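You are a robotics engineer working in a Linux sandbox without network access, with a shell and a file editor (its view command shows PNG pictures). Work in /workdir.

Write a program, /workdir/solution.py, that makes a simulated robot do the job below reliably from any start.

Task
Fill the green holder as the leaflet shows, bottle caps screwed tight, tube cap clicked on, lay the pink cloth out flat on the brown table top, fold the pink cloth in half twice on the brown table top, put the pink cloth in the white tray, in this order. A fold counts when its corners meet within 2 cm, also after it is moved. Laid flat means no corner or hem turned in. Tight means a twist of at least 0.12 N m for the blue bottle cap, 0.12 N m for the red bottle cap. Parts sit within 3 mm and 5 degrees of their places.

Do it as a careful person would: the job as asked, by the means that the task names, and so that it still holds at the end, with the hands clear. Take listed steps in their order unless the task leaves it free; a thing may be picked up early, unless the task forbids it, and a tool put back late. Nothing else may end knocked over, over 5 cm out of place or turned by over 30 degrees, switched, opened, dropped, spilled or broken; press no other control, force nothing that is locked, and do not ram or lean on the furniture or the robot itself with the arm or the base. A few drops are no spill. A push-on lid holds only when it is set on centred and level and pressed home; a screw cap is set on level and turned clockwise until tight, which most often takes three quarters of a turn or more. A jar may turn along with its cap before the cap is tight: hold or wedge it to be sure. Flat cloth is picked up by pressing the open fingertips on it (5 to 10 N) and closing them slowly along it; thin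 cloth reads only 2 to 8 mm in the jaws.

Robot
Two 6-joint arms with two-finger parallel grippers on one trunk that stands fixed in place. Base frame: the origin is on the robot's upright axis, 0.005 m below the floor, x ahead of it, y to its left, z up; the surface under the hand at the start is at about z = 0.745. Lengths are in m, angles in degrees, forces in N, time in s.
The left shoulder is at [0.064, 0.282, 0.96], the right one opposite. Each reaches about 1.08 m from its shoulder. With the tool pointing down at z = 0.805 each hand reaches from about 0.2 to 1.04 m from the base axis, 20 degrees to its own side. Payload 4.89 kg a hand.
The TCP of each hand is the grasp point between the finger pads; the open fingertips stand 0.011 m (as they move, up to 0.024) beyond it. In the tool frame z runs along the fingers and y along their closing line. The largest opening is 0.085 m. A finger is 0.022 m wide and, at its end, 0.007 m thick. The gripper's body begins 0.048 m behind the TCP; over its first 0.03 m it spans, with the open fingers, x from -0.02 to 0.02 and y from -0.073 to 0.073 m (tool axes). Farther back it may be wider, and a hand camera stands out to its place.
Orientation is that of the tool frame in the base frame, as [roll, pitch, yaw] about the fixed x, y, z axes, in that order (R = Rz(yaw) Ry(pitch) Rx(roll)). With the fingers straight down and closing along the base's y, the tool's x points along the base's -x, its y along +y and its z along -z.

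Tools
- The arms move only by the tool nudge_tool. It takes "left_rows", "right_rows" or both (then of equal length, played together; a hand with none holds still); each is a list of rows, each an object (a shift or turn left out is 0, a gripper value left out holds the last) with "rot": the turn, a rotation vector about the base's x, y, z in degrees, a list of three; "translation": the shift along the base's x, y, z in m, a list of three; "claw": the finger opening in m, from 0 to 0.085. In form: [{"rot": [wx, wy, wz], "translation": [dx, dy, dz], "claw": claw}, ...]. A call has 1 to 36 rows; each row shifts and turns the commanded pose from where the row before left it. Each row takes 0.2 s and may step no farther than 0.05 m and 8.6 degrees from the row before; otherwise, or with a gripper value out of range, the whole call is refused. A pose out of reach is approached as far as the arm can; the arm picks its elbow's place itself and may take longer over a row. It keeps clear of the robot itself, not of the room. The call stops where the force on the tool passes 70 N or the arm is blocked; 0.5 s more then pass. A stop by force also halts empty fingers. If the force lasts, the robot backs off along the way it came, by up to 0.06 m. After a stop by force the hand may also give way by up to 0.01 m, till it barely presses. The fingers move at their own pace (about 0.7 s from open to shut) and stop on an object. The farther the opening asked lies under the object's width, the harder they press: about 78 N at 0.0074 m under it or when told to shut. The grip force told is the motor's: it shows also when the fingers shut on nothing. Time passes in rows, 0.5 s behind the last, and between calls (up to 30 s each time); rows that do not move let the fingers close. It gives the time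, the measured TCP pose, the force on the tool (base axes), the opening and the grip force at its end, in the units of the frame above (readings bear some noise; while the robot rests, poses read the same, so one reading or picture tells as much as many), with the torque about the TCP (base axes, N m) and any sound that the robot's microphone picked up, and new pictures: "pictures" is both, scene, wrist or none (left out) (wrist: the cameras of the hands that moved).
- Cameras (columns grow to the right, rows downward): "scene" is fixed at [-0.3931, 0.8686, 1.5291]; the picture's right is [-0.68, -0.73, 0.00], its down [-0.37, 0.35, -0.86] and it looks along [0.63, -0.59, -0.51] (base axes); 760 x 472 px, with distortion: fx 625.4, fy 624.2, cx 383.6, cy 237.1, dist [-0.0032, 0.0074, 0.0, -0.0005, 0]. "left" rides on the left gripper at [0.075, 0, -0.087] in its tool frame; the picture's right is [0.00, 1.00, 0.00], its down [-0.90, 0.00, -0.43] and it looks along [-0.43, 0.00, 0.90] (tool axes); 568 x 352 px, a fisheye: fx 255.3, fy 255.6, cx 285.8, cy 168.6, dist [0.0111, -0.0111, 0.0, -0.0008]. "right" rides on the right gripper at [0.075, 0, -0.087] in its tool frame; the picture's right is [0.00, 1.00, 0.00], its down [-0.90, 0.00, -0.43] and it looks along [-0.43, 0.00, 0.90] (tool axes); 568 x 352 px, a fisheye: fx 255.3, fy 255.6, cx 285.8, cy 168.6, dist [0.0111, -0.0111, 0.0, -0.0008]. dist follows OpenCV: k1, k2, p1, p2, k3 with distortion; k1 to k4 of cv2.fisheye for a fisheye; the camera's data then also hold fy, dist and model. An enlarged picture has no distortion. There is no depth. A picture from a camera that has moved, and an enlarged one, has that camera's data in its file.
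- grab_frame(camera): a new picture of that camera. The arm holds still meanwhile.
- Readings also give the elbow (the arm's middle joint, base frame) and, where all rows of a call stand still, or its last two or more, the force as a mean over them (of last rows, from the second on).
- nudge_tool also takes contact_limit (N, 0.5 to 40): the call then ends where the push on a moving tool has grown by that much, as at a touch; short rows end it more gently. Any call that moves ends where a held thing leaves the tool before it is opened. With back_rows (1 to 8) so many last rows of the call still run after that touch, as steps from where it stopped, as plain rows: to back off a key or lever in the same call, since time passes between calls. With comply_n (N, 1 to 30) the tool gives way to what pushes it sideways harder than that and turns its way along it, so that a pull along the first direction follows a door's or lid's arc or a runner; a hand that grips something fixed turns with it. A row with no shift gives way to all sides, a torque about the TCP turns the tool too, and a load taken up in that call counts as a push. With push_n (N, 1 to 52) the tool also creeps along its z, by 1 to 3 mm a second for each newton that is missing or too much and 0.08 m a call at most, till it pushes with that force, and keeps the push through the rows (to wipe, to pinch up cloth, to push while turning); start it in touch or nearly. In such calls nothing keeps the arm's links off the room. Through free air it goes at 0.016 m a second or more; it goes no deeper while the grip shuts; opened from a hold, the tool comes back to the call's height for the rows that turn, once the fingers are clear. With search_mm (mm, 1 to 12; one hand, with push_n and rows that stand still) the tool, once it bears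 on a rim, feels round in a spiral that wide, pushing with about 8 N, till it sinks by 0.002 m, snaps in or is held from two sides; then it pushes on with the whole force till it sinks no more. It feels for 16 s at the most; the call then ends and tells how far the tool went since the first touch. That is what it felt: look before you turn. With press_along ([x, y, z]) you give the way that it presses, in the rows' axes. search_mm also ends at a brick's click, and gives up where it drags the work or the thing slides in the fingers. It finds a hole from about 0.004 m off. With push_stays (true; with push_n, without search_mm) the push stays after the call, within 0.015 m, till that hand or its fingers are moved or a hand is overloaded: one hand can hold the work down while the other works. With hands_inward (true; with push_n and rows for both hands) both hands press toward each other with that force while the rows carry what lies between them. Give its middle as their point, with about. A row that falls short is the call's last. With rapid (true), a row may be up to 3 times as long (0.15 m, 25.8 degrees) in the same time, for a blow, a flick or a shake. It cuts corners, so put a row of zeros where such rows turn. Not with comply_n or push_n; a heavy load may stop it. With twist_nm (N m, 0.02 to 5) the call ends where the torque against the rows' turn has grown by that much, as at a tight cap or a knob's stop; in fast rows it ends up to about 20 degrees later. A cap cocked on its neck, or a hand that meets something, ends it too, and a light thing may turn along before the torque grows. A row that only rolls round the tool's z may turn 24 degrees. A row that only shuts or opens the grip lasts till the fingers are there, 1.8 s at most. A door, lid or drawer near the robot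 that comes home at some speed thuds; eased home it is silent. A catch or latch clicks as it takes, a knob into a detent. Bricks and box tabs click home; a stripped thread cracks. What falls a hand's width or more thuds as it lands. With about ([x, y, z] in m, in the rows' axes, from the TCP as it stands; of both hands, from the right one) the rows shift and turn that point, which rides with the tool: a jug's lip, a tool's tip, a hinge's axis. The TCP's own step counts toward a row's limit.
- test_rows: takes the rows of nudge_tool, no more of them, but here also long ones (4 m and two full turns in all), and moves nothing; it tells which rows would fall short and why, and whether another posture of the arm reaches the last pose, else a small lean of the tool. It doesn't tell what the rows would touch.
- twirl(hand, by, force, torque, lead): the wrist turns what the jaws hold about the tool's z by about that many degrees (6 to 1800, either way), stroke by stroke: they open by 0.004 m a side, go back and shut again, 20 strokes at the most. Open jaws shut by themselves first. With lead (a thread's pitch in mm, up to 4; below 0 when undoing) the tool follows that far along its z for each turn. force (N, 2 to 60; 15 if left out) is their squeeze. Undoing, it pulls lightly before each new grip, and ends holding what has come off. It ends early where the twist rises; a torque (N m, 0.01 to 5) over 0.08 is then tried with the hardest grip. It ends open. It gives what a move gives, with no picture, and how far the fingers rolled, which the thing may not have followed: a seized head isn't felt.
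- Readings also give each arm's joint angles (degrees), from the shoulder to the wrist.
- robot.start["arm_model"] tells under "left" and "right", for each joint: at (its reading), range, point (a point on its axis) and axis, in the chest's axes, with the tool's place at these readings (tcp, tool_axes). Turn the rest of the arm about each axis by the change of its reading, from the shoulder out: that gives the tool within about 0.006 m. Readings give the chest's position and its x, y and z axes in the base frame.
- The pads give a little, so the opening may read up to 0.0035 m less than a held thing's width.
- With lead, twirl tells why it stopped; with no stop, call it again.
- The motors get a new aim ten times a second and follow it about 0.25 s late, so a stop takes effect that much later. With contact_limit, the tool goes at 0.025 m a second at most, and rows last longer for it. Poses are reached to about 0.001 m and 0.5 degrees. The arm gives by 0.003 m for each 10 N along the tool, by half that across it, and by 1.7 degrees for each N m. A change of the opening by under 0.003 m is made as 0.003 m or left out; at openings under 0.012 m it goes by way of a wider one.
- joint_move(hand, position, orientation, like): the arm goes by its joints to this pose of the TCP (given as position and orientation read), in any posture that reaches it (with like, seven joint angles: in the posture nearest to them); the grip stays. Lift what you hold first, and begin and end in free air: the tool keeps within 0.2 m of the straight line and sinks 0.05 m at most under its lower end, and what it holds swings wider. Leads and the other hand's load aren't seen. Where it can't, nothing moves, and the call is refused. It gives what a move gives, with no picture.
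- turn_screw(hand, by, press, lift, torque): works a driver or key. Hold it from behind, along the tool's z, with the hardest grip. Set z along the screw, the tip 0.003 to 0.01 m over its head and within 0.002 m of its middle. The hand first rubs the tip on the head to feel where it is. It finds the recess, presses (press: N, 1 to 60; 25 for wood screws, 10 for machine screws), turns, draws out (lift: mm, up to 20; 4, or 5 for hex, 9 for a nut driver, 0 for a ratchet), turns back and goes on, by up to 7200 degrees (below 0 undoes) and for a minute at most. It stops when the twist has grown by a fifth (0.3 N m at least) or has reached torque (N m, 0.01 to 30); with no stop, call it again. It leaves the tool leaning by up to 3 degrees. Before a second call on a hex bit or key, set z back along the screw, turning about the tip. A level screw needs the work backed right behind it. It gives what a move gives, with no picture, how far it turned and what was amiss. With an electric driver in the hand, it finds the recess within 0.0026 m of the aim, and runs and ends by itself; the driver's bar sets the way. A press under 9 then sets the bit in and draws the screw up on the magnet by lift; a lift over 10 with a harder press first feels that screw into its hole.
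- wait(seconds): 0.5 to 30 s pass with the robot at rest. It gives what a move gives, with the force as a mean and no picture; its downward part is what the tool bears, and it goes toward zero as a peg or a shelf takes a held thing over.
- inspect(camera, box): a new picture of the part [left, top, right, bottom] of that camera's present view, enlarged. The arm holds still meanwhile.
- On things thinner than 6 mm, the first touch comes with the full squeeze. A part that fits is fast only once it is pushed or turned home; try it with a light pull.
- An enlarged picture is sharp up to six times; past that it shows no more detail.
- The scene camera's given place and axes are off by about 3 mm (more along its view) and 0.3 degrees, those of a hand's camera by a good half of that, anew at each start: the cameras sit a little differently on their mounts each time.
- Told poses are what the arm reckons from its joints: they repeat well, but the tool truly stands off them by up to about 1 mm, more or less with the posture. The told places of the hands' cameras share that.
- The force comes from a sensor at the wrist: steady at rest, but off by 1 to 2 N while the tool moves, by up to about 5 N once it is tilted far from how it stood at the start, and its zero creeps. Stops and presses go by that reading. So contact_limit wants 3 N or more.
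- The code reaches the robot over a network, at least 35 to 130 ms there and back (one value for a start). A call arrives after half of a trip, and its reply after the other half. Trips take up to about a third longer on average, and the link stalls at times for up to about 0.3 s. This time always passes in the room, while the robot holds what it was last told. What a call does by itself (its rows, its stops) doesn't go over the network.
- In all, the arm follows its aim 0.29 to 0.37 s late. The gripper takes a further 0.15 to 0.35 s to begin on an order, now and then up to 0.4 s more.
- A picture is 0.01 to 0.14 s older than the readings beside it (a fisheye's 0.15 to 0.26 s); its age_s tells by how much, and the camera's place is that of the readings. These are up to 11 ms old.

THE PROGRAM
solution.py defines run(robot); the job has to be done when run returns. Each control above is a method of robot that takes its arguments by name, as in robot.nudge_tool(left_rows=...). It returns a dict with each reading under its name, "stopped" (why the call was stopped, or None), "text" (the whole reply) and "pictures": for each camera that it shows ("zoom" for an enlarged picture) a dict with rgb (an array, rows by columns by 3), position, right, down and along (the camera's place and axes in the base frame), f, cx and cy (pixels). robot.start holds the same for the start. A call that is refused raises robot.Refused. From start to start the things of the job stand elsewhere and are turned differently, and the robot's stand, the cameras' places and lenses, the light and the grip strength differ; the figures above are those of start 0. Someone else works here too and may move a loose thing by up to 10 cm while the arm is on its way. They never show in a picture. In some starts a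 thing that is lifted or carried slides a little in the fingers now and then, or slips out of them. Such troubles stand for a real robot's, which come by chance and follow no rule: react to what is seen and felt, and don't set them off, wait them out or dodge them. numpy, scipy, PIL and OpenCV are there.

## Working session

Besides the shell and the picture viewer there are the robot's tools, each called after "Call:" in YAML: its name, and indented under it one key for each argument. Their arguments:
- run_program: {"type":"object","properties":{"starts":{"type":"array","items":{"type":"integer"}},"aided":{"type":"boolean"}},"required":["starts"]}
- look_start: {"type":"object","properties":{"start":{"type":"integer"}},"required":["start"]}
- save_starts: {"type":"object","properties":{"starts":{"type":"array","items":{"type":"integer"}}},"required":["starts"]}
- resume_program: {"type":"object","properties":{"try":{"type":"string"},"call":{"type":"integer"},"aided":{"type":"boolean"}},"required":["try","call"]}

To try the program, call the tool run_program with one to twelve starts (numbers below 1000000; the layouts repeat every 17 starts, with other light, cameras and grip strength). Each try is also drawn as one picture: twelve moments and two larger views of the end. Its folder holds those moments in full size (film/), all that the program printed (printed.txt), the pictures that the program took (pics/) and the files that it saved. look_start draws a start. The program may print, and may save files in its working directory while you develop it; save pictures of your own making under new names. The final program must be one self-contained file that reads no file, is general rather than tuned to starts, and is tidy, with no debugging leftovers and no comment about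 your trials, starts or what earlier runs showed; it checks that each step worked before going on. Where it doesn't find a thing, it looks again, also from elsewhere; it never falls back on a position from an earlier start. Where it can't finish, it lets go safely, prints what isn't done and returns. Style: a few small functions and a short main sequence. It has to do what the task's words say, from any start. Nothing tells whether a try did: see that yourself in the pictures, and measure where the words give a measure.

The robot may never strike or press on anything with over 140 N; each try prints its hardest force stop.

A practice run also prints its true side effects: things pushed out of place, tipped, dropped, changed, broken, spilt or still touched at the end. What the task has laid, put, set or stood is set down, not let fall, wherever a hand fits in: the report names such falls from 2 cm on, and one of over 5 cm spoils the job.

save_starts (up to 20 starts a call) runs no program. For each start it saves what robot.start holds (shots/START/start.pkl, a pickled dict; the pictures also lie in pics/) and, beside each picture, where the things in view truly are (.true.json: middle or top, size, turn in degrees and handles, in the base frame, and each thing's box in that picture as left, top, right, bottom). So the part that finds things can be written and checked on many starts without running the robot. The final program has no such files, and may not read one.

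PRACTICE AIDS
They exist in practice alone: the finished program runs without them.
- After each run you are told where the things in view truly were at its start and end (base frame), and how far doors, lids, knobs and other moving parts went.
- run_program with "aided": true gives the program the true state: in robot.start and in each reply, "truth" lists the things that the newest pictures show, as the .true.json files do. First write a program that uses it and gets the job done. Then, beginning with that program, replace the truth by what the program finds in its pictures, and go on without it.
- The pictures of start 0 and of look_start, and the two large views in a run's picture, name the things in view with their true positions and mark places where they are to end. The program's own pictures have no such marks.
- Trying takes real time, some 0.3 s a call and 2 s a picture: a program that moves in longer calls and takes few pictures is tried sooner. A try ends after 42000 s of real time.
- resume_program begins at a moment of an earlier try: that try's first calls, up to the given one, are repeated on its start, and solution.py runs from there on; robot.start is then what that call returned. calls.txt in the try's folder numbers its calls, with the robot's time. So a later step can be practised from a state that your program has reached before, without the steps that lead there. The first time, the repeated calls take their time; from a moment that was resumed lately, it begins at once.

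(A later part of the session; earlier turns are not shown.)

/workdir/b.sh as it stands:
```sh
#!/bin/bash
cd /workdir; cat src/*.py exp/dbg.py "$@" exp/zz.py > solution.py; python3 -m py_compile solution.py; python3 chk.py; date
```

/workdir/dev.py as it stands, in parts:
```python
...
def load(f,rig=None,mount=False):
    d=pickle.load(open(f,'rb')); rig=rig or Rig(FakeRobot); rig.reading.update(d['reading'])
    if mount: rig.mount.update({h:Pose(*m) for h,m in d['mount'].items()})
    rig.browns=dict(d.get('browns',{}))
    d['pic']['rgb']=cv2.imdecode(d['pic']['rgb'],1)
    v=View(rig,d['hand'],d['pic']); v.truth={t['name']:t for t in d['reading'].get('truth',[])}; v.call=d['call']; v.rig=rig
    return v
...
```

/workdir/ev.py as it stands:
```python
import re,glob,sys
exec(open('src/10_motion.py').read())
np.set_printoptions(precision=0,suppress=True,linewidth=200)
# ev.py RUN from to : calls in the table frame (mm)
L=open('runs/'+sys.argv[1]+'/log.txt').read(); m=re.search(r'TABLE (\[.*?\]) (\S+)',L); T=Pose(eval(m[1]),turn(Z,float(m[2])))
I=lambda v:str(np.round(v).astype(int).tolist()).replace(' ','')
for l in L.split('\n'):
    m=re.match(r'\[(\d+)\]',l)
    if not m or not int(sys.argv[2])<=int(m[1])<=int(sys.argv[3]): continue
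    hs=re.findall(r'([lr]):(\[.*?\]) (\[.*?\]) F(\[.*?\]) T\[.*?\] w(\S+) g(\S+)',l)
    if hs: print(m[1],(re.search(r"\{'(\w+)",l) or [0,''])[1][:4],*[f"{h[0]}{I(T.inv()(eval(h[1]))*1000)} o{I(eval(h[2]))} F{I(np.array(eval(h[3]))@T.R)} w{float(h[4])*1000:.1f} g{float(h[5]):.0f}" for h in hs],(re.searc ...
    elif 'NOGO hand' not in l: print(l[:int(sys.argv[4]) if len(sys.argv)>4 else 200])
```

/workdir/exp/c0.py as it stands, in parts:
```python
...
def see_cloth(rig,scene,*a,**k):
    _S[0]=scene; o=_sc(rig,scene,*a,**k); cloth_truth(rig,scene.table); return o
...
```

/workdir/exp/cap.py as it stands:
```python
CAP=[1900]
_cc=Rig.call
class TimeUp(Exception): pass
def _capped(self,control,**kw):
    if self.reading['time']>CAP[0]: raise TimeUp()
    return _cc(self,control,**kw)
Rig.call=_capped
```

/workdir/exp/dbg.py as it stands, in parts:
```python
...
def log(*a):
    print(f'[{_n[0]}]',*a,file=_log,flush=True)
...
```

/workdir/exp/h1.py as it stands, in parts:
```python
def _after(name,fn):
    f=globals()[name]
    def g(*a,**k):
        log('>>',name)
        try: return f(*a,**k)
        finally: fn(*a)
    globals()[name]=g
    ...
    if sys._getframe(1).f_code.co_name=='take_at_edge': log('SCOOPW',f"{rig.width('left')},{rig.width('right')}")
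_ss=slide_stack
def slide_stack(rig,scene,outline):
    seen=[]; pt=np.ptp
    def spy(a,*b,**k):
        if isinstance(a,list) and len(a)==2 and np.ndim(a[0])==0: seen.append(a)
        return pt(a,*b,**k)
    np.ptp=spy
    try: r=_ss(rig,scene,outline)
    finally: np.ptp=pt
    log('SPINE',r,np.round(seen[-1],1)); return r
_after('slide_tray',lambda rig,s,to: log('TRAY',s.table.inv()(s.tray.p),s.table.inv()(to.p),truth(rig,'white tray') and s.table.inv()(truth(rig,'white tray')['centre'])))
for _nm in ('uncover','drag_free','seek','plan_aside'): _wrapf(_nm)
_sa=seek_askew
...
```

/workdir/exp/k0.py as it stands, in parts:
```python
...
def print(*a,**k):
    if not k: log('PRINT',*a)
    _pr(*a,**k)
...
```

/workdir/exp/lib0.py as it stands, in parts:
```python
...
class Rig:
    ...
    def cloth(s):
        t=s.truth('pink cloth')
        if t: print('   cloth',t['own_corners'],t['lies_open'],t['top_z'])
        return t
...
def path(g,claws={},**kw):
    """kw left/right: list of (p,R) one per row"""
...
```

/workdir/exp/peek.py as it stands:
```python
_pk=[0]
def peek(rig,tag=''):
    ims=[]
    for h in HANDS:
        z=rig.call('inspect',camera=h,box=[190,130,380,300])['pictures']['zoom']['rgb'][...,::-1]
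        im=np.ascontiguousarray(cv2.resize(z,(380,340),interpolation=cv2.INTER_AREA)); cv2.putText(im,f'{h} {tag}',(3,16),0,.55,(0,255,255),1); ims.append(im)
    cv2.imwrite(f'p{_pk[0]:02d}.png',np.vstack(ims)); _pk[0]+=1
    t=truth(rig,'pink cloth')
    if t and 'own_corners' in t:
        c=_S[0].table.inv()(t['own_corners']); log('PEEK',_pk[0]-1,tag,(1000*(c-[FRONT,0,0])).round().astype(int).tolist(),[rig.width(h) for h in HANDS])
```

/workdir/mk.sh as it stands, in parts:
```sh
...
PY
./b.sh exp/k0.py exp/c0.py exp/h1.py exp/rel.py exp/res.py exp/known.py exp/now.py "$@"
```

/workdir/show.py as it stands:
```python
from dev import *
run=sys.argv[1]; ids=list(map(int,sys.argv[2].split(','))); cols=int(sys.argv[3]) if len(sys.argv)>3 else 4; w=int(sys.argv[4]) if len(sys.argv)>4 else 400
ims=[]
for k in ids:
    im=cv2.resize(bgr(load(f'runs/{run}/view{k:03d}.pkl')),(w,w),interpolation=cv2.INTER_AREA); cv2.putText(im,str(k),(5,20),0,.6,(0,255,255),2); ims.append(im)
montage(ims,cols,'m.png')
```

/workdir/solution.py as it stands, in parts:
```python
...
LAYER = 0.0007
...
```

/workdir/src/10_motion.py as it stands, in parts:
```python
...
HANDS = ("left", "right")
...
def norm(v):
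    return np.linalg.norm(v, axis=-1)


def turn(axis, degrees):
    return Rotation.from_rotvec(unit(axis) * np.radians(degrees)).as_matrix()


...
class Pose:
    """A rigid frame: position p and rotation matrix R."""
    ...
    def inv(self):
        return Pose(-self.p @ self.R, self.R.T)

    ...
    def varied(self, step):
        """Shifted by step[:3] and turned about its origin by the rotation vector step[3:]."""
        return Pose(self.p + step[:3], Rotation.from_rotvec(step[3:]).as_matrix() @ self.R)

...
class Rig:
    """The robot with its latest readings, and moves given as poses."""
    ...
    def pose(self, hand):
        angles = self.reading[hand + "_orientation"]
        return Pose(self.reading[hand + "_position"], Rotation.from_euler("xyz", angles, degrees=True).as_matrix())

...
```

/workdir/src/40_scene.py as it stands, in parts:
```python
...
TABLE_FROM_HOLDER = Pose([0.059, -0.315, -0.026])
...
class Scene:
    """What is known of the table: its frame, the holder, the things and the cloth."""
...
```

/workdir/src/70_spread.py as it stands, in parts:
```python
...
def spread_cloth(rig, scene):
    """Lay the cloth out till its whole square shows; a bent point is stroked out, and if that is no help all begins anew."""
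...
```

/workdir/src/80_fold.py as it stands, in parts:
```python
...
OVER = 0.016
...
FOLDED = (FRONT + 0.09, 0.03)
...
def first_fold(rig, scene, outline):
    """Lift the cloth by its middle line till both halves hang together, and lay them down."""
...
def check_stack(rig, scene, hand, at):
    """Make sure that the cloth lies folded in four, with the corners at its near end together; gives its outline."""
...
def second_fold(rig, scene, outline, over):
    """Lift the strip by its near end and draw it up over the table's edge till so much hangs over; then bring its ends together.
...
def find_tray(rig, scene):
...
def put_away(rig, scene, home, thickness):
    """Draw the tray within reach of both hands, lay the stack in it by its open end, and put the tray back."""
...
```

```bash
cd /workdir && cat runs/096_start158/printed.txt; grep -vE "^\[[0-9]+\]     t=|NOGO" runs/096_start158/log.txt | cut -c1-170 | sed -n '1,200p' | grep -n -i -E "red|>>|ASKEW" | head -30
```

```text
Trying again: the hand was stopped on its way: stopped in row 7 (left hand): the held thing left the tool; the commanded pose is now the measured one
Trying again: the red cap was not found
Trying again: the red cap was not found
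Trying again: the red cap was not found
Trying again: the red cap was not found
Trying again: the red cap was not found
Trying again: the hands cannot get at the cloth
Trying again: the hands cannot get at the cloth
Trying again: the hands cannot get at the cloth
Trying again: the hands cannot get at the cloth
Trying again: the hands cannot get at the cloth
Trying again: the hands cannot get at the cloth
Trying again: the hands cannot get at the cloth
Stopped, because the red cap is not in its place. Not done: fill the holder; spread, fold and put away the cloth.
10:[11] >> fill_holder
11:[13]   SCENE v 4 cleane:0.98 block:1.00 blower:0.95 brush:0.88L blue c:0.99 red ca:1.00
12:[15]   SCENE v 5 cleane:0.78 anti-s:0.90 block:0.80 blower:0.76 tube:1.00 brush:0.80L blue c:0.79 red ca:0.80 tube c:0.73
13:[17]   SCENE v 6 cleane:1.00 anti-s:0.72 block:1.00 blower:0.61 tube:0.80 brush:0.87L blue c:1.00 red ca:1.00 tube c:0.59
16:[23] PRINT Trying again: the hand was stopped on its way: stopped in row 7 (left hand): the held thing left the tool; the commanded pose is now the measured one
45:[92] >> seek
46:[94] >> uncover
48:[101] PRINT Trying again: the red cap was not found
57:[118] >> seek
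58:[120] >> uncover
60:[127] PRINT Trying again: the red cap was not found
69:[144] >> seek
70:[146] >> uncover
72:[153] PRINT Trying again: the red cap was not found
81:[170] >> seek
82:[172] >> uncover
84:[179] PRINT Trying again: the red cap was not found
93:[196] >> seek
94:[198] >> uncover
96:[206] PRINT Trying again: the red cap was not found
105:[223] >> seek
106:[225] >> uncover
117:[242] >> seek
118:[244] >> uncover
129:[261] >> seek
130:[263] >> uncover
141:[280] >> seek
142:[282] >> uncover
153:[299] >> seek
154:[301] >> uncover
```

```bash
cd /workdir && python3 ev.py 096_start158 17 78 230 | grep -v NOGO | grep -E "^\[|^(19|2[0-5]) " | head -30; ls runs/096_start158/film | head -20; python3 show.py 096_start158 6,7,8,9 4 400
```

```text
[17]   SCENE v 6 cleane:1.00 anti-s:0.72 block:1.00 blower:0.61 tube:0.80 brush:0.87L blue c:1.00 red ca:1.00 tube c:0.59
[17] PLAN cleaner bottle [627.2, 223.2, 748.8] z[0.0, 0.0, 1.0] yaw76.4 w0.024 o0.042 take [627.2, 223.2, 810.1] z[0.0, 0.0, -1.0] yaw-103.6 0.0358 put [786.2, 327.8, 814.1] z[0.0, 0.0, -1.0] yaw-92.8 0.0156 0.4s
[19]   FIT cleaner bottle v 7 1.00 d [0. 1. 0.] [ 0.  0. -0.]
20  l[-213,302,115] o[-180,0,-104] F[-1,-1,1] w42.3 g0 
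21 cont l[-213,302,62] o[180,0,-104] F[0,-1,0] w42.3 g0 
22  l[-213,302,62] o[180,0,-104] F[0,0,0] w24.1 g32 
23  l[-76,400,101] o[180,0,-94] F[0,-1,0] w19.9 g0 stopped in row 7 (left hand): the held thing left the tool; the commanded pose i
[23] PRINT Trying again: the hand was stopped on its way: stopped in row 7 (left hand): the held thing left the tool; the commanded pose is now the measured one
24  l[-76,400,140] o[180,0,-94] F[0,-1,0] w26.2 g0 
25  l[-15,401,163] o[-180,-9,-180] F[-1,0,-1] w84.7 g0 
[26]   SCENE v 8 cleane:0.87L anti-s:0.58 block:0.80 blower:0.48 tube:0.64 brush:0.70L blue c:0.80 tube c:0.47
[28]   SCENE v 9 cleane:0.86L anti-s:0.46 block:0.64 blower:0.92 tube:0.51 brush:0.56L blue c:0.99 tube c:0.37
[28] PLAN cleaner bottle [705.2, 324.6, 760.7] z[-0.542, 0.841, 0.0] yaw-147.2 w0.038 o0.056 take [674.7, 371.8, 773.1] z[0.383, -0.594, -0.707] yaw-57.2 0.0096 put [773.9, 328.4, 809.0] z[0.706, -0.034, -0.707] yaw177.2 0.0127 0.
[30]   FIT cleaner bottle v 10 0.99 d [-0.4 -0.1  0. ] [ 0.  0. -0.]
[35]   FIT holder v 11 0.95 d [ 0.8 -0.4  0. ]
[36] INHAND cleaner bottle true-mine [ 0.2  0.9 -0. ] tilt 0 yaw 87.0 w 0.0381
[40] SEAT cleaner bottle [0.6 0.4 0.9] F [ 1.  -2.6  4.6]
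[44] TOP -0.1
[46]   SCENE v 12 anti-s:1.00 block:0.51 blower:0.73 tube:0.41 brush:0.45L blue c:0.80 tube c:0.30
[46] PLAN anti-static bottle [814.5, 60.7, 748.8] z[0.0, 0.0, 1.0] yaw144.1 w0.022 o0.040 take [814.5, 60.7, 810.2] z[0.0, 0.0, -1.0] yaw144.1 0.0256 put [784.0, 281.9, 814.2] z[0.0, 0.0, -1.0] yaw-92.8 0.0155 0.2s
[48]   FIT anti-static bottle v 13 1.00 d [-0.  -0.7  0. ] [0. 0. 0.]
[53]   FIT holder v 14 0.71 d [-0.2  0.3  0. ]
[54] INHAND anti-static bottle true-mine [ 0.6 -0.1  1.1] tilt 0 yaw -93.0 w 0.022
[58] SEAT anti-static bottle [-0.5  0.2 -0.1] F [-0.3 -0.5  1.3]
[62] TOP 0.0
[64]   SCENE v 15 block:0.75 blower:0.59 tube:0.33 brush:0.36L blue c:1.00 tube c:0.24
[64] PLAN blue cap [587.2, 333.6, 748.8] z[0.0, 0.0, 1.0] yaw8.4 w0.023 o0.041 take [587.2, 333.6, 777.2] z[0.0, 0.0, -1.0] yaw-171.6 0.0474 put [786.2, 327.8, 843.2] z[0.0, 0.0, -1.0] yaw-92.8 0.0080 0.5s
[66]   FIT blue cap v 16 1.00 d [ 0.8 -0.3  0. ] [0.  0.  0.1]
[71] SEAT blue cap [-0.5  0.2  8.3] F [ 0.4 -0.4 -0.2]
[76] TOP 0.8
00_0s.png
01_25s.png
02_57s.png
03_80s.png
04_106s.png
05_138s.png
06_222s.png
07_278s.png
08_345s.png
09_434s.png
10_539s.png
11_638s.png
```

View /workdir/m.png

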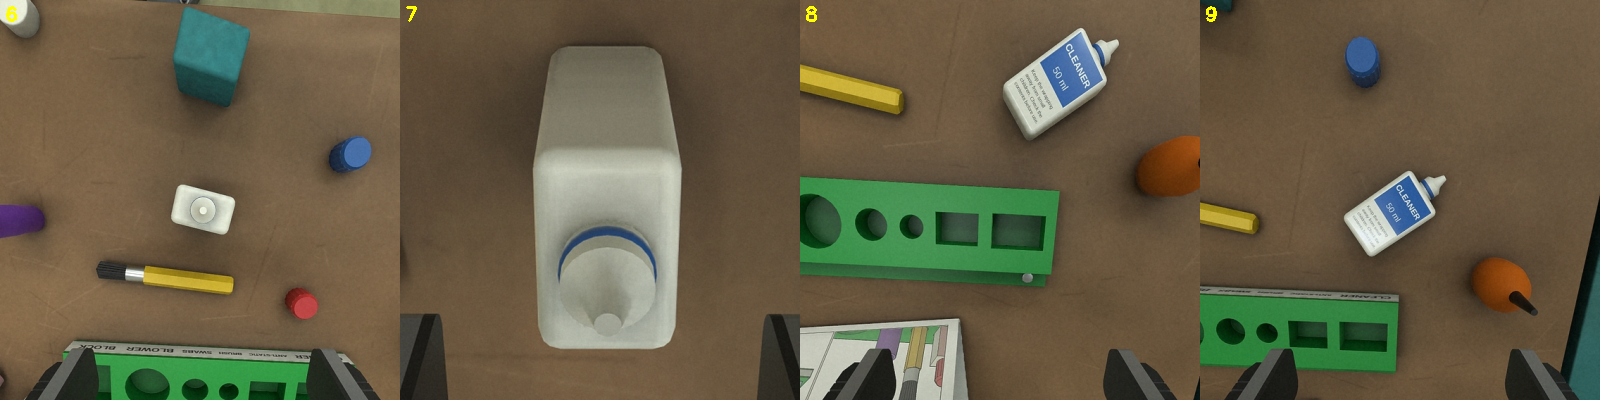

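```bash
cd /workdir && python3 - <<'E'
import re
s=open('exp/h1.py').read()
a=s.index('_ss=slide_stack'); b=s.index("_after('slide_tray'")
s=s[:a]+'''_ss=slide_stack
def slide_stack(rig,scene,outline):
    global KDTree
    K=KDTree; seen=[]
    class Spy(K):
        def query(self,*a,**k):
            r=K.query(self,*a,**k); seen.append(np.mean(r[0])); return r
    KDTree=Spy
    try: r=_ss(rig,scene,outline)
    finally: KDTree=K
    log('SPINE',r,np.round([seen[-1]*1000],1)); return r
'''+s[b:]
open('exp/h1.py','w').write(s)
E
cat > exp/m1.py <<'E'
import os
_start=int(os.getcwd().split('start')[-1]) if 'start' in os.getcwd() else -1
_te=take_at_edge
def take_at_edge(rig,scene,edge,onward,thickness):
    r=_te(rig,scene,edge,onward,thickness); log('LEAN',round(np.degrees(np.arccos(-rig.pose('left').R[2,2])))); return r
_sq2=_sq
def _sq(rig,hands):
    _sq2(rig,hands)
    if sys._getframe(2).f_code.co_name=='take_at_edge': peek(rig,str(_start))
E
cat > exp/m2.py <<'E'
def fold_away(rig, scene):
    scene.cloth, home, slides = scene.cloth[:0], find_tray(rig, scene), _start not in DIRECT
    log('START',_start,slides)
    outline = spread_cloth(rig, scene)
    doubled = second_fold(rig, scene, first_fold(rig, scene, outline), -OVER if slides else OVER)
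    try: outline = check_stack(rig, scene, "left", FOLDED)
    except Trouble as t: print('Trying again:',t); outline=see_cloth(rig,scene,at=FOLDED)
    if slides: slide_stack(rig, scene, outline)
    put_away(rig, scene, home, max(0.003, doubled + 1.5 * LAYER))
DIRECT=(136,145,149,150,152,155,161)
E
./b.sh exp/k0.py exp/c0.py exp/h1.py exp/rel.py exp/cap.py exp/peek.py exp/m1.py exp/m2.py; cat > /tmp/t.py <<'E'
import sys; sys.path.insert(0,'.')
from dev import *
# dry run of the fold code against a fake robot
import re
d='runs/096_start159'; L=open(d+'/log.txt').read(); m=re.search(r'TABLE (\[.*?\]) (\S+)',L); T=Pose(eval(m[1]),turn(Z,float(m[2]))); sc=Scene(T@TABLE_FROM_HOLDER.inv())
import dev
views=[41,42,42,42,43,43,44]
rig=Rig(FakeRobot); rig.arm['right'].table=T
def call(control,**k):
    for h in HANDS:
        p=rig.pose(h)
        for r in k.get(h+'_rows',[]):
            t,w=np.array(r.get('translation',[0,0,0.])),np.array(r.get('rot',[0,0,0.])); assert norm(t)<=.05 and norm(w)<=8.6; p=p.varied(np.r_[t,np.radians(w)])
            if 'claw' in r: assert 0<=r['claw']<=.085 and type(r['claw']) is float; rig.reading[h+'_gripper_width']=max(r['claw'],0.0035)
        rig.reading[h+'_position']=p.p; rig.reading[h+'_orientation']=Rotation.from_matrix(p.R).as_euler('xyz',degrees=True)
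    return dict(stopped=None,text='')
rig.call=call; rig.can_move=lambda s:True
dev.picture=lambda *a: load(f'{d}/view{views.pop(0):03d}.pkl',mount=True)
o=see_cloth(rig,sc,at=FOLDED); print(second_fold(rig,sc,o,-OVER)); views[:]=[43,44,45]; o=check_stack(rig,sc,'left',FOLDED); print(slide_stack(rig,sc,o))
E
python3 /tmp/t.py
```

```text
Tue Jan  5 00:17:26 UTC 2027
0.0035
True
```

Call:
run_program:
  starts: [136,145,149,150,152,155,161,153,156,160,162,163]
  aided: true

```text
start 136: the program ran to its end; ended at 852 s after 319 calls; force stops 0; side effects: none; picture: runs/103_start136/film.png
truly, at the start (base frame, m): cleaner dropper bottle middle [0.561, 0.352, 0.786], turned 115.0 degrees; anti-static dropper bottle middle [0.578, 0.288, 0.786], turned 144.0 degrees; yellow dusting brush middle [0.502, 0.246, 0.752], turned 94.0 degrees; purple swab tube middle [0.445, 0.389, 0.781], turned -179.0 degrees; orange dust blower middle [0.478, 0.055, 0.791], turned 39.0 degrees; teal polishing block middle [0.612, 0.113, 0.771], turned -70.0 degrees; blue bottle cap middle [0.64, 0.057, 0.757], turned 42.0 degrees; red bottle cap middle [0.622, 0.224, 0.757], turned -147.0 degrees; white tube cap middle [0.551, 0.164, 0.753], turned -112.0 degrees; pink cloth middle [0.674, -0.115, 0.762], its own corners [[0.675, -0.05, 0.746], [0.745, -0.127, 0.746], [0.755, -0.22, 0.746], [0.593, -0.125, 0.746]], 31% lying open; brown table top top [0.764, -0.073, 0.745], turned -85.0 degrees; tray top [0.644, -0.415, 0.749], turned -85.0 degrees; white tray middle [0.644, -0.415, 0.755], turned -85.0 degrees; wiping kit leaflet middle [0.933, 0.184, 0.878], turned -72.0 degrees
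truly, at the end (base frame, m): cleaner dropper bottle middle [0.668, 0.333, 0.79], turned 97.0 degrees; anti-static dropper bottle middle [0.672, 0.287, 0.79], turned 95.0 degrees; yellow dusting brush middle [0.676, 0.253, 0.807], turned 65.0 degrees; purple swab tube middle [0.678, 0.223, 0.785], turned 98.0 degrees; orange dust blower middle [0.681, 0.181, 0.795], turned 15.0 degrees; teal polishing block middle [0.686, 0.135, 0.775], turned -85.0 degrees; blue bottle cap middle [0.668, 0.333, 0.823], turned -10.0 degrees; red bottle cap middle [0.672, 0.287, 0.823], turned 124.0 degrees; white tube cap middle [0.678, 0.223, 0.819], turned -164.0 degrees; pink cloth middle [0.642, -0.406, 0.754], its own corners [[0.564, -0.344, 0.753], [0.564, -0.343, 0.755], [0.57, -0.341, 0.75], [0.565, -0.346, 0.751]], 26% lying open; brown table top top [0.764, -0.073, 0.745], turned -85.0 degrees; tray top [0.643, -0.415, 0.749], turned -85.0 degrees; white tray middle [0.643, -0.415, 0.755], turned -85.0 degrees

start 145: the program ran to its end; ended at 885 s after 350 calls; force stops 0; side effects: none; picture: runs/103_start145/film.png
truly, at the start (base frame, m): cleaner dropper bottle middle [0.747, 0.419, 0.78], turned -9.0 degrees; anti-static dropper bottle middle [0.708, -0.035, 0.78], turned -110.0 degrees; yellow dusting brush middle [0.616, 0.288, 0.747], turned 83.0 degrees; purple swab tube middle [0.669, 0.287, 0.776], turned -21.0 degrees; orange dust blower middle [0.718, 0.117, 0.786], turned 32.0 degrees; teal polishing block middle [0.606, 0.001, 0.766], turned 171.0 degrees; blue bottle cap middle [0.552, 0.187, 0.751], turned 135.0 degrees; red bottle cap middle [0.559, 0.089, 0.751], turned -127.0 degrees; white tube cap middle [0.567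, 0.242, 0.748], turned 156.0 degrees; pink cloth middle [0.675, -0.144, 0.756], its own corners [[0.695, -0.084, 0.741], [0.73, -0.184, 0.743], [0.711, -0.27, 0.741], [0.617, -0.116, 0.741]], 30% lying open; brown table top top [0.806, -0.131, 0.74], turned -95.0 degrees; tray top [0.628, -0.446, 0.744], turned -95.0 degrees; white tray middle [0.628, -0.446, 0.75], turned -95.0 degrees
truly, at the end (base frame, m): cleaner dropper bottle middle [0.784, 0.286, 0.784], turned 82.0 degrees; anti-static dropper bottle middle [0.78, 0.24, 0.784], turned 86.0 degrees; yellow dusting brush middle [0.777, 0.206, 0.801], turned 54.0 degrees; purple swab tube middle [0.774, 0.176, 0.78], turned -98.0 degrees; orange dust blower middle [0.77, 0.134, 0.79], turned -35.0 degrees; teal polishing block middle [0.767, 0.087, 0.77], turned -95.0 degrees; blue bottle cap middle [0.784, 0.286, 0.818], turned -124.0 degrees; red bottle cap middle [0.78, 0.24, 0.818], turned -21.0 degrees; white tube cap middle [0.774, 0.176, 0.814], turned 79.0 degrees; pink cloth middle [0.626, -0.437, 0.748], its own corners [[0.562, -0.362, 0.745], [0.562, -0.359, 0.752], [0.559, -0.362, 0.751], [0.558, -0.366, 0.747]], 26% lying open; brown table top top [0.806, -0.131, 0.74], turned -95.0 degrees; tray top [0.632, -0.446, 0.744], turned -95.0 degrees; white tray middle [0.632, -0.446, 0.75], turned -95.0 degrees

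start 149: the program ran to its end; ended at 1501 s after 539 calls; force stops 0; side effects: none; picture: runs/103_start149/film.png
truly, at the start (base frame, m): cleaner dropper bottle middle [0.604, 0.262, 0.789], turned -149.0 degrees; anti-static dropper bottle middle [0.671, 0.325, 0.789], turned -177.0 degrees; yellow dusting brush middle [0.598, 0.366, 0.756], turned 97.0 degrees; purple swab tube middle [0.551, 0.219, 0.785], turned 72.0 degrees; orange dust blower middle [0.752, 0.046, 0.795], turned 166.0 degrees; teal polishing block middle [0.63, 0.173, 0.775], turned 75.0 degrees; blue bottle cap middle [0.599, 0.01, 0.76], turned -170.0 degrees; red bottle cap middle [0.692, 0.416, 0.76], turned -81.0 degrees; white tube cap middle [0.687, 0.188, 0.757], turned -20.0 degrees; pink cloth middle [0.757, -0.096, 0.766], its own corners [[0.779, -0.035, 0.75], [0.811, -0.137, 0.753], [0.783, -0.221, 0.75], [0.697, -0.071, 0.75]], 27% lying open; brown table top top [0.813, -0.1, 0.749], turned -90.0 degrees; tray top [0.661, -0.429, 0.753], turned -90.0 degrees; white tray middle [0.661, -0.429, 0.759], turned -90.0 degrees
truly, at the end (base frame, m): cleaner dropper bottle middle [0.756, 0.314, 0.793], turned -92.0 degrees; anti-static dropper bottle middle [0.755, 0.267, 0.793], turned 91.0 degrees; yellow dusting brush middle [0.756, 0.234, 0.81], turned 45.0 degrees; purple swab tube middle [0.755, 0.204, 0.789], turned 0.0 degrees; orange dust blower middle [0.754, 0.161, 0.799], turned 120.0 degrees; teal polishing block middle [0.754, 0.115, 0.779], turned 89.0 degrees; blue bottle cap middle [0.756, 0.314, 0.827], turned -44.0 degrees; red bottle cap middle [0.755, 0.267, 0.827], turned 175.0 degrees; white tube cap middle [0.755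, 0.204, 0.823], turned -107.0 degrees; pink cloth middle [0.658, -0.414, 0.757], its own corners [[0.586, -0.348, 0.767], [0.587, -0.348, 0.754], [0.587, -0.346, 0.756], [0.584, -0.352, 0.757]], 26% lying open; brown table top top [0.813, -0.1, 0.749], turned -90.0 degrees; tray top [0.663, -0.427, 0.753], turned -90.0 degrees; white tray middle [0.663, -0.427, 0.759], turned -90.0 degrees
Trying again: the blue cap is no longer where it was
Trying again: the corners of the folded cloth do not meet

start 150: the program ran to its end; ended at 1159 s after 455 calls; force stops 0; side effects: none; picture: runs/103_start150/film.png
truly, at the start (base frame, m): cleaner dropper bottle middle [0.619, 0.508, 0.786], turned 59.0 degrees; anti-static dropper bottle middle [0.697, 0.406, 0.786], turned 92.0 degrees; yellow dusting brush middle [0.568, 0.371, 0.753], turned 107.0 degrees; purple swab tube middle [0.497, 0.381, 0.782], turned 69.0 degrees; orange dust blower middle [0.684, 0.078, 0.792], turned 140.0 degrees; teal polishing block middle [0.511, 0.284, 0.772], turned 13.0 degrees; blue bottle cap middle [0.647, 0.384, 0.757], turned 97.0 degrees; red bottle cap middle [0.618, 0.139, 0.757], turned 165.0 degrees; white tube cap middle [0.55, 0.503, 0.754], turned -125.0 degrees; pink cloth middle [0.754, 0.008, 0.762], its own corners [[0.783, 0.059, 0.747], [0.782, -0.06, 0.75], [0.778, -0.106, 0.747], [0.695, 0.048, 0.748]], 27% lying open; brown table top top [0.858, 0.023, 0.746], turned -84.0 degrees; tray top [0.743, -0.321, 0.75], turned -84.0 degrees; white tray middle [0.743, -0.321, 0.756], turned -84.0 degrees
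truly, at the end (base frame, m): cleaner dropper bottle middle [0.757, 0.427, 0.79], turned 93.0 degrees; anti-static dropper bottle middle [0.761, 0.382, 0.79], turned 97.0 degrees; yellow dusting brush middle [0.765, 0.348, 0.807], turned 66.0 degrees; purple swab tube middle [0.768, 0.317, 0.786], turned -14.0 degrees; orange dust blower middle [0.773, 0.276, 0.796], turned 102.0 degrees; teal polishing block middle [0.776, 0.23, 0.776], turned 96.0 degrees; blue bottle cap middle [0.757, 0.427, 0.824], turned -179.0 degrees; red bottle cap middle [0.761, 0.382, 0.824], turned -88.0 degrees; white tube cap middle [0.768, 0.317, 0.82], turned 138.0 degrees; pink cloth middle [0.737, -0.309, 0.754], its own corners [[0.66, -0.249, 0.763], [0.659, -0.247, 0.751], [0.658, -0.247, 0.755], [0.658, -0.252, 0.755]], 26% lying open; brown table top top [0.858, 0.023, 0.746], turned -84.0 degrees; tray top [0.744, -0.32, 0.75], turned -84.0 degrees; white tray middle [0.744, -0.32, 0.756], turned -84.0 degrees
Trying again: the block is no longer where it was
Trying again: the hands were stopped on their way to the cloth
Trying again: the corners of the folded cloth do not meet

start 152: the program ran to its end; ended at 913 s after 400 calls; force stops 0; side effects: none; picture: runs/103_start152/film.png
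truly, at the start (base frame, m): cleaner dropper bottle middle [0.761, 0.275, 0.79], turned -137.0 degrees; anti-static dropper bottle middle [0.808, 0.044, 0.79], turned -107.0 degrees; yellow dusting brush middle [0.712, 0.451, 0.756], turned 66.0 degrees; purple swab tube middle [0.656, 0.341, 0.785], turned 130.0 degrees; orange dust blower middle [0.789, 0.5, 0.795], turned -82.0 degrees; teal polishing block middle [0.72, 0.061, 0.775], turned -55.0 degrees; blue bottle cap middle [0.621, 0.415, 0.761], turned 4.0 degrees; red bottle cap middle [0.658, 0.096, 0.761], turned -96.0 degrees; white tube cap middle [0.721, 0.144, 0.757], turned 35.0 degrees; pink cloth middle [0.875, -0.044, 0.767], its own corners [[0.882, 0.018, 0.75], [0.942, -0.072, 0.751], [0.945, -0.146, 0.75], [0.815, -0.04, 0.75]], 29% lying open; tray top [0.778, -0.353, 0.753], turned -88.0 degrees; white tray middle [0.778, -0.353, 0.759], turned -88.0 degrees
truly, at the end (base frame, m): cleaner dropper bottle middle [0.84, 0.392, 0.794], turned -89.0 degrees; anti-static dropper bottle middle [0.841, 0.346, 0.794], turned 93.0 degrees; yellow dusting brush middle [0.843, 0.313, 0.811], turned 60.0 degrees; purple swab tube middle [0.843, 0.282, 0.79], turned 58.0 degrees; orange dust blower middle [0.845, 0.24, 0.799], turned -155.0 degrees; teal polishing block middle [0.847, 0.194, 0.779], turned -88.0 degrees; blue bottle cap middle [0.84, 0.392, 0.827], turned 82.0 degrees; red bottle cap middle [0.841, 0.346, 0.827], turned 16.0 degrees; white tube cap middle [0.843, 0.282, 0.824], turned -22.0 degrees; pink cloth middle [0.772, -0.345, 0.757], its own corners [[0.701, -0.278, 0.755], [0.698, -0.279, 0.76], [0.699, -0.281, 0.758], [0.691, -0.284, 0.757]], 26% lying open; brown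 table top top [0.915, -0.018, 0.75], turned -88.0 degrees; tray top [0.778, -0.352, 0.753], turned -87.0 degrees; white tray middle [0.778, -0.352, 0.759], turned -87.0 degrees

start 155: the program ran to its end; ended at 879 s after 336 calls; force stops 0; side effects: none; picture: runs/103_start155/film.png
truly, at the start (base frame, m): cleaner dropper bottle middle [0.646, 0.298, 0.785], turned -1.0 degrees; anti-static dropper bottle middle [0.573, 0.154, 0.785], turned 64.0 degrees; yellow dusting brush middle [0.688, 0.41, 0.752], turned 119.0 degrees; purple swab tube middle [0.538, 0.099, 0.781], turned 175.0 degrees; orange dust blower middle [0.638, 0.01, 0.791], turned -38.0 degrees; teal polishing block middle [0.564, 0.402, 0.771], turned -147.0 degrees; blue bottle cap middle [0.677, 0.085, 0.756], turned 100.0 degrees; red bottle cap middle [0.624, 0.195, 0.756], turned -74.0 degrees; white tube cap middle [0.635, 0.504, 0.753], turned 64.0 degrees; pink cloth middle [0.694, -0.066, 0.762], its own corners [[0.692, 0.002, 0.746], [0.77, -0.065, 0.747], [0.789, -0.159, 0.746], [0.614, -0.071, 0.746]], 33% lying open; brown table top top [0.833, -0.053, 0.745], turned -91.0 degrees; tray top [0.676, -0.379, 0.749], turned -91.0 degrees; white tray middle [0.676, -0.379, 0.755], turned -91.0 degrees; wiping kit leaflet middle [0.993, 0.075, 0.877], turned -85.0 degrees
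truly, at the end (base frame, m): cleaner dropper bottle middle [0.781, 0.362, 0.789], turned 87.0 degrees; anti-static dropper bottle middle [0.781, 0.316, 0.789], turned 87.0 degrees; yellow dusting brush middle [0.78, 0.282, 0.806], turned 58.0 degrees; purple swab tube middle [0.779, 0.252, 0.785], turned 117.0 degrees; orange dust blower middle [0.778, 0.209, 0.795], turned -67.0 degrees; teal polishing block middle [0.777, 0.162, 0.775], turned -91.0 degrees; blue bottle cap middle [0.781, 0.362, 0.823], turned -170.0 degrees; red bottle cap middle [0.781, 0.316, 0.823], turned 26.0 degrees; white tube cap middle [0.779, 0.252, 0.819], turned -38.0 degrees; pink cloth middle [0.677, -0.37, 0.754], its own corners [[0.609, -0.299, 0.752], [0.611, -0.295, 0.752], [0.611, -0.294, 0.758], [0.61, -0.299, 0.754]], 26% lying open; brown table top top [0.833, -0.053, 0.745], turned -91.0 degrees; tray top [0.678, -0.379, 0.749], turned -91.0 degrees; white tray middle [0.678, -0.379, 0.755], turned -91.0 degrees

start 161: the program ran to its end; ended at 843 s after 327 calls; force stops 0; side effects: none; picture: runs/103_start161/film.png
truly, at the start (base frame, m): cleaner dropper bottle middle [0.732, 0.073, 0.774], turned -70.0 degrees; anti-static dropper bottle middle [0.767, 0.514, 0.774], turned -53.0 degrees; yellow dusting brush middle [0.629, 0.345, 0.74], turned 110.0 degrees; purple swab tube middle [0.772, 0.32, 0.769], turned 56.0 degrees; orange dust blower middle [0.867, 0.063, 0.779], turned -68.0 degrees; teal polishing block middle [0.673, 0.159, 0.759], turned 173.0 degrees; blue bottle cap middle [0.818, 0.45, 0.745], turned -14.0 degrees; red bottle cap middle [0.72, 0.384, 0.745], turned -108.0 degrees; white tube cap middle [0.751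, 0.208, 0.741], turned 5.0 degrees; pink cloth middle [0.871, -0.081, 0.751], its own corners [[0.851, -0.015, 0.734], [0.938, -0.081, 0.738], [0.973, -0.178, 0.734], [0.787, -0.093, 0.734]], 32% lying open; brown table top top [0.953, -0.02, 0.733], turned -87.0 degrees; tray top [0.822, -0.358, 0.737], turned -87.0 degrees; white tray middle [0.822, -0.358, 0.743], turned -87.0 degrees
truly, at the end (base frame, m): cleaner dropper bottle middle [0.871, 0.39, 0.778], turned 92.0 degrees; anti-static dropper bottle middle [0.874, 0.343, 0.778], turned 93.0 degrees; yellow dusting brush middle [0.875, 0.31, 0.795], turned 79.0 degrees; purple swab tube middle [0.877, 0.28, 0.773], turned -13.0 degrees; orange dust blower middle [0.88, 0.237, 0.783], turned -116.0 degrees; teal polishing block middle [0.882, 0.19, 0.763], turned -87.0 degrees; blue bottle cap middle [0.871, 0.39, 0.811], turned 76.0 degrees; red bottle cap middle [0.874, 0.343, 0.811], turned -29.0 degrees; white tube cap middle [0.877, 0.28, 0.807], turned -60.0 degrees; pink cloth middle [0.82, -0.347, 0.741], its own corners [[0.746, -0.282, 0.745], [0.747, -0.28, 0.739], [0.745, -0.283, 0.741], [0.744, -0.285, 0.744]], 27% lying open; brown table top top [0.953, -0.02, 0.733], turned -87.0 degrees; tray top [0.823, -0.356, 0.737], turned -87.0 degrees; white tray middle [0.823, -0.356, 0.743], turned -87.0 degrees
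Trying again: the corners of the folded cloth do not meet

start 153: the program ran to its end; ended at 886 s after 372 calls; force stops 0; side effects: none; picture: runs/103_start153/film.png
truly, at the start (base frame, m): cleaner dropper bottle middle [0.561, 0.352, 0.786], turned 115.0 degrees; anti-static dropper bottle middle [0.578, 0.288, 0.786], turned 144.0 degrees; yellow dusting brush middle [0.502, 0.246, 0.752], turned 94.0 degrees; purple swab tube middle [0.445, 0.389, 0.781], turned -179.0 degrees; orange dust blower middle [0.478, 0.055, 0.791], turned 39.0 degrees; teal polishing block middle [0.612, 0.113, 0.771], turned -70.0 degrees; blue bottle cap middle [0.64, 0.057, 0.757], turned 42.0 degrees; red bottle cap middle [0.622, 0.224, 0.757], turned -147.0 degrees; white tube cap middle [0.551, 0.164, 0.753], turned -112.0 degrees; pink cloth middle [0.674, -0.115, 0.762], its own corners [[0.675, -0.05, 0.746], [0.745, -0.127, 0.746], [0.755, -0.22, 0.746], [0.593, -0.125, 0.746]], 31% lying open; brown table top top [0.764, -0.073, 0.745], turned -85.0 degrees; tray top [0.644, -0.415, 0.749], turned -85.0 degrees; white tray middle [0.644, -0.415, 0.755], turned -85.0 degrees
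truly, at the end (base frame, m): cleaner dropper bottle middle [0.668, 0.333, 0.79], turned 96.0 degrees; anti-static dropper bottle middle [0.672, 0.287, 0.79], turned 94.0 degrees; yellow dusting brush middle [0.675, 0.254, 0.807], turned 65.0 degrees; purple swab tube middle [0.677, 0.223, 0.785], turned 96.0 degrees; orange dust blower middle [0.681, 0.182, 0.795], turned 2.0 degrees; teal polishing block middle [0.685, 0.135, 0.775], turned -85.0 degrees; blue bottle cap middle [0.668, 0.333, 0.823], turned -17.0 degrees; red bottle cap middle [0.672, 0.287, 0.823], turned 121.0 degrees; white tube cap middle [0.677, 0.223, 0.819], turned -164.0 degrees; pink cloth middle [0.64, -0.407, 0.753], its own corners [[0.562, -0.348, 0.752], [0.562, -0.344, 0.75], [0.562, -0.346, 0.757], [0.564, -0.345, 0.753]], 26% lying open; brown table top top [0.764, -0.073, 0.745], turned -85.0 degrees; tray top [0.646, -0.414, 0.749], turned -85.0 degrees; white tray middle [0.646, -0.414, 0.755], turned -85.0 degrees
Trying again: the hands cannot get at the cloth

start 156: the program ran to its end; ended at 1207 s after 482 calls; force stops 0; side effects: none; picture: runs/103_start156/film.png
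truly, at the start (base frame, m): cleaner dropper bottle middle [0.531, 0.426, 0.776], turned -77.0 degrees; anti-static dropper bottle middle [0.576, 0.209, 0.776], turned 166.0 degrees; yellow dusting brush middle [0.51, 0.246, 0.743], turned 108.0 degrees; purple swab tube middle [0.587, 0.093, 0.772], turned 38.0 degrees; orange dust blower middle [0.507, -0.009, 0.782], turned -54.0 degrees; teal polishing block middle [0.456, 0.164, 0.762], turned -180.0 degrees; blue bottle cap middle [0.621, -0.009, 0.747], turned -100.0 degrees; red bottle cap middle [0.574, 0.507, 0.747], turned -122.0 degrees; white tube cap middle [0.539, 0.08, 0.744], turned 7.0 degrees; pink cloth middle [0.717, -0.079, 0.753], its own corners [[0.717, -0.016, 0.737], [0.78, -0.111, 0.746], [0.793, -0.164, 0.737], [0.651, -0.083, 0.737]], 26% lying open; brown table top top [0.783, -0.023, 0.736], turned -85.0 degrees; tray top [0.66, -0.364, 0.74], turned -85.0 degrees; white tray middle [0.66, -0.364, 0.746], turned -85.0 degrees; wiping kit leaflet middle [0.906, 0.167, 0.868], turned -84.0 degrees
truly, at the end (base frame, m): cleaner dropper bottle middle [0.69, 0.384, 0.78], turned -88.0 degrees; anti-static dropper bottle middle [0.694, 0.339, 0.78], turned -86.0 degrees; yellow dusting brush middle [0.696, 0.305, 0.797], turned 64.0 degrees; purple swab tube middle [0.699, 0.275, 0.776], turned -13.0 degrees; orange dust blower middle [0.702, 0.232, 0.786], turned -77.0 degrees; teal polishing block middle [0.705, 0.186, 0.766], turned -85.0 degrees; blue bottle cap middle [0.69, 0.384, 0.814], turned 14.0 degrees; red bottle cap middle [0.694, 0.339, 0.814], turned -57.0 degrees; white tube cap middle [0.699, 0.275, 0.81], turned -51.0 degrees; pink cloth middle [0.494, -0.028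, 0.742], its own corners [[0.426, 0.043, 0.746], [0.429, 0.043, 0.744], [0.417, 0.035, 0.742], [0.425, 0.04, 0.74]], 26% lying open; brown table top top [0.783, -0.023, 0.736], turned -85.0 degrees; tray top [0.662, -0.361, 0.74], turned -85.0 degrees; white tray middle [0.662, -0.361, 0.746], turned -85.0 degrees
Trying again: the cloth has slipped out
Stopped, because the cloth's layers were not caught cleanly. Not done: spread, fold and put away the cloth.

start 160: the program ran to its end; ended at 678 s after 400 calls; force stops 0; side effects: none; picture: runs/103_start160/film.png
truly, at the start (base frame, m): cleaner dropper bottle middle [0.802, 0.005, 0.777], turned 20.0 degrees; anti-static dropper bottle middle [0.735, 0.084, 0.777], turned -100.0 degrees; yellow dusting brush middle [0.544, 0.223, 0.744], turned 90.0 degrees; purple swab tube middle [0.691, 0.259, 0.773], turned 140.0 degrees; orange dust blower middle [0.704, 0.453, 0.783], turned 63.0 degrees; teal polishing block middle [0.553, 0.08, 0.763], turned 152.0 degrees; blue bottle cap middle [0.569, 0.339, 0.748], turned 88.0 degrees; red bottle cap middle [0.616, 0.304, 0.748], turned 95.0 degrees; white tube cap middle [0.708, 0.137, 0.745], turned 24.0 degrees; pink cloth middle [0.729, -0.089, 0.755], its own corners [[0.739, -0.032, 0.738], [0.792, -0.121, 0.742], [0.794, -0.203, 0.738], [0.667, -0.07, 0.738]], 30% lying open; brown table top top [0.824, -0.085, 0.737], turned -89.0 degrees; tray top [0.678, -0.416, 0.741], turned -89.0 degrees; white tray middle [0.678, -0.416, 0.747], turned -89.0 degrees
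truly, at the end (base frame, m): cleaner dropper bottle middle [0.862, 0.318, 0.749], turned 81.0 degrees; anti-static dropper bottle middle [0.735, 0.084, 0.777], turned -100.0 degrees; yellow dusting brush middle [0.544, 0.223, 0.744], turned 90.0 degrees; purple swab tube middle [0.691, 0.259, 0.773], turned 140.0 degrees; orange dust blower middle [0.704, 0.453, 0.783], turned 63.0 degrees; teal polishing block middle [0.553, 0.08, 0.763], turned 152.0 degrees; blue bottle cap middle [0.569, 0.339, 0.748], turned 88.0 degrees; red bottle cap middle [0.616, 0.304, 0.748], turned 95.0 degrees; white tube cap middle [0.708, 0.137, 0.745], turned 24.0 degrees; pink cloth middle [0.785, -0.332, 0.763], its own corners [[0.86, -0.28, 0.775], [0.722, -0.302, 0.788], [0.713, -0.29, 0.738], [0.698, -0.373, 0.75]], 17% lying open; brown table top top [0.824, -0.085, 0.737], turned -89.0 degrees; tray top [0.678, -0.416, 0.741], turned -89.0 degrees; white tray middle [0.678, -0.416, 0.747], turned -89.0 degrees
Trying again: the hand was stopped on its way: stopped in row 13 (left hand): the held thing left the tool; the commanded pose is now the measured one
Trying again: the cleaner bottle was not found
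Trying again: the cleaner bottle was not found
Trying again: the cleaner bottle was not found
Trying again: the cleaner bottle was not found
Trying again: the cleaner bottle was not found
Trying again: the cleaner bottle was not found
Trying again: the hands cannot get at the cloth
Trying again: the hands cannot get at the cloth
Trying again: the hands cannot get at the cloth
Trying again: the hands cannot get at the cloth
Trying again: the hands cannot get at the cloth
Stopped, because the cleaner bottle is not in its place. Not done: fill the holder; spread, fold and put away the cloth.

start 162: the program ran to its end; ended at 1141 s after 461 calls; force stops 0; side effects: none; picture: runs/103_start162/film.png
truly, at the start (base frame, m): cleaner dropper bottle middle [0.748, 0.419, 0.78], turned -9.0 degrees; anti-static dropper bottle middle [0.708, -0.035, 0.78], turned -110.0 degrees; yellow dusting brush middle [0.616, 0.288, 0.747], turned 83.0 degrees; purple swab tube middle [0.669, 0.287, 0.776], turned -21.0 degrees; orange dust blower middle [0.718, 0.117, 0.786], turned 32.0 degrees; teal polishing block middle [0.606, 0.001, 0.766], turned 171.0 degrees; blue bottle cap middle [0.552, 0.187, 0.751], turned 135.0 degrees; red bottle cap middle [0.559, 0.089, 0.751], turned -127.0 degrees; white tube cap middle [0.567, 0.241, 0.748], turned 156.0 degrees; pink cloth middle [0.675, -0.144, 0.756], its own corners [[0.695, -0.085, 0.741], [0.73, -0.184, 0.743], [0.711, -0.271, 0.741], [0.617, -0.116, 0.741]], 30% lying open; brown table top top [0.806, -0.131, 0.74], turned -95.0 degrees; tray top [0.627, -0.446, 0.744], turned -95.0 degrees; white tray middle [0.627, -0.446, 0.75], turned -95.0 degrees
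truly, at the end (base frame, m): cleaner dropper bottle middle [0.784, 0.286, 0.784], turned -93.0 degrees; anti-static dropper bottle middle [0.779, 0.24, 0.784], turned 85.0 degrees; yellow dusting brush middle [0.777, 0.206, 0.801], turned 55.0 degrees; purple swab tube middle [0.773, 0.177, 0.78], turned -99.0 degrees; orange dust blower middle [0.77, 0.133, 0.79], turned -33.0 degrees; teal polishing block middle [0.766, 0.088, 0.77], turned -95.0 degrees; blue bottle cap middle [0.784, 0.286, 0.818], turned -4.0 degrees; red bottle cap middle [0.779, 0.24, 0.818], turned 93.0 degrees; white tube cap middle [0.773, 0.177, 0.814], turned 77.0 degrees; pink cloth middle [0.516, -0.09, 0.748], its own corners [[0.451, -0.017, 0.752], [0.46, -0.02, 0.751], [0.448, -0.016, 0.755], [0.463, -0.009, 0.748]], 26% lying open; brown table top top [0.806, -0.131, 0.74], turned -95.0 degrees; tray top [0.63, -0.446, 0.744], turned -95.0 degrees; white tray middle [0.63, -0.446, 0.75], turned -95.0 degrees
Trying again: the hand was stopped on its way: stopped in row 11 (left hand): the held thing left the tool; the commanded pose is now the measured one
Trying again: the red cap is no longer where it was
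Trying again: the hands were stopped on their way to the cloth
Stopped, because the cloth's layers were not caught cleanly. Not done: spread, fold and put away the cloth.

start 163: the program ran to its end; ended at 932 s after 387 calls; force stops 0; side effects: none; picture: runs/103_start163/film.png
truly, at the start (base frame, m): cleaner dropper bottle middle [0.646, 0.278, 0.777], turned -122.0 degrees; anti-static dropper bottle middle [0.571, 0.332, 0.777], turned -171.0 degrees; yellow dusting brush middle [0.522, 0.293, 0.744], turned 90.0 degrees; purple swab tube middle [0.527, 0.206, 0.773], turned 81.0 degrees; orange dust blower middle [0.648, -0.017, 0.783], turned -34.0 degrees; teal polishing block middle [0.588, 0.444, 0.763], turned 143.0 degrees; blue bottle cap middle [0.576, 0.174, 0.748], turned -175.0 degrees; red bottle cap middle [0.555, 0.037, 0.748], turned -148.0 degrees; white tube cap middle [0.656, 0.124, 0.745], turned 1.0 degrees; pink cloth middle [0.658, -0.137, 0.753], its own corners [[0.667, -0.08, 0.738], [0.727, -0.158, 0.738], [0.715, -0.253, 0.738], [0.602, -0.123, 0.742]], 29% lying open; brown table top top [0.774, -0.081, 0.737], turned -93.0 degrees; tray top [0.607, -0.403, 0.741], turned -93.0 degrees; white tray middle [0.607, -0.403, 0.747], turned -93.0 degrees
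truly, at the end (base frame, m): cleaner dropper bottle middle [0.734, 0.335, 0.781], turned -95.0 degrees; anti-static dropper bottle middle [0.732, 0.289, 0.781], turned -94.0 degrees; yellow dusting brush middle [0.73, 0.254, 0.798], turned 102.0 degrees; purple swab tube middle [0.729, 0.225, 0.777], turned 19.0 degrees; orange dust blower middle [0.726, 0.182, 0.787], turned -75.0 degrees; teal polishing block middle [0.724, 0.136, 0.767], turned 87.0 degrees; blue bottle cap middle [0.734, 0.335, 0.815], turned -79.0 degrees; red bottle cap middle [0.732, 0.289, 0.815], turned -40.0 degrees; white tube cap middle [0.729, 0.225, 0.811], turned -60.0 degrees; pink cloth middle [0.615, -0.393, 0.746], its own corners [[0.554, -0.319, 0.742], [0.547, -0.326, 0.742], [0.548, -0.318, 0.743], [0.544, -0.321, 0.743]], 25% lying open; brown table top top [0.774, -0.081, 0.737], turned -93.0 degrees; tray top [0.61, -0.406, 0.741], turned -93.0 degrees; white tray middle [0.61, -0.406, 0.747], turned -93.0 degrees
```

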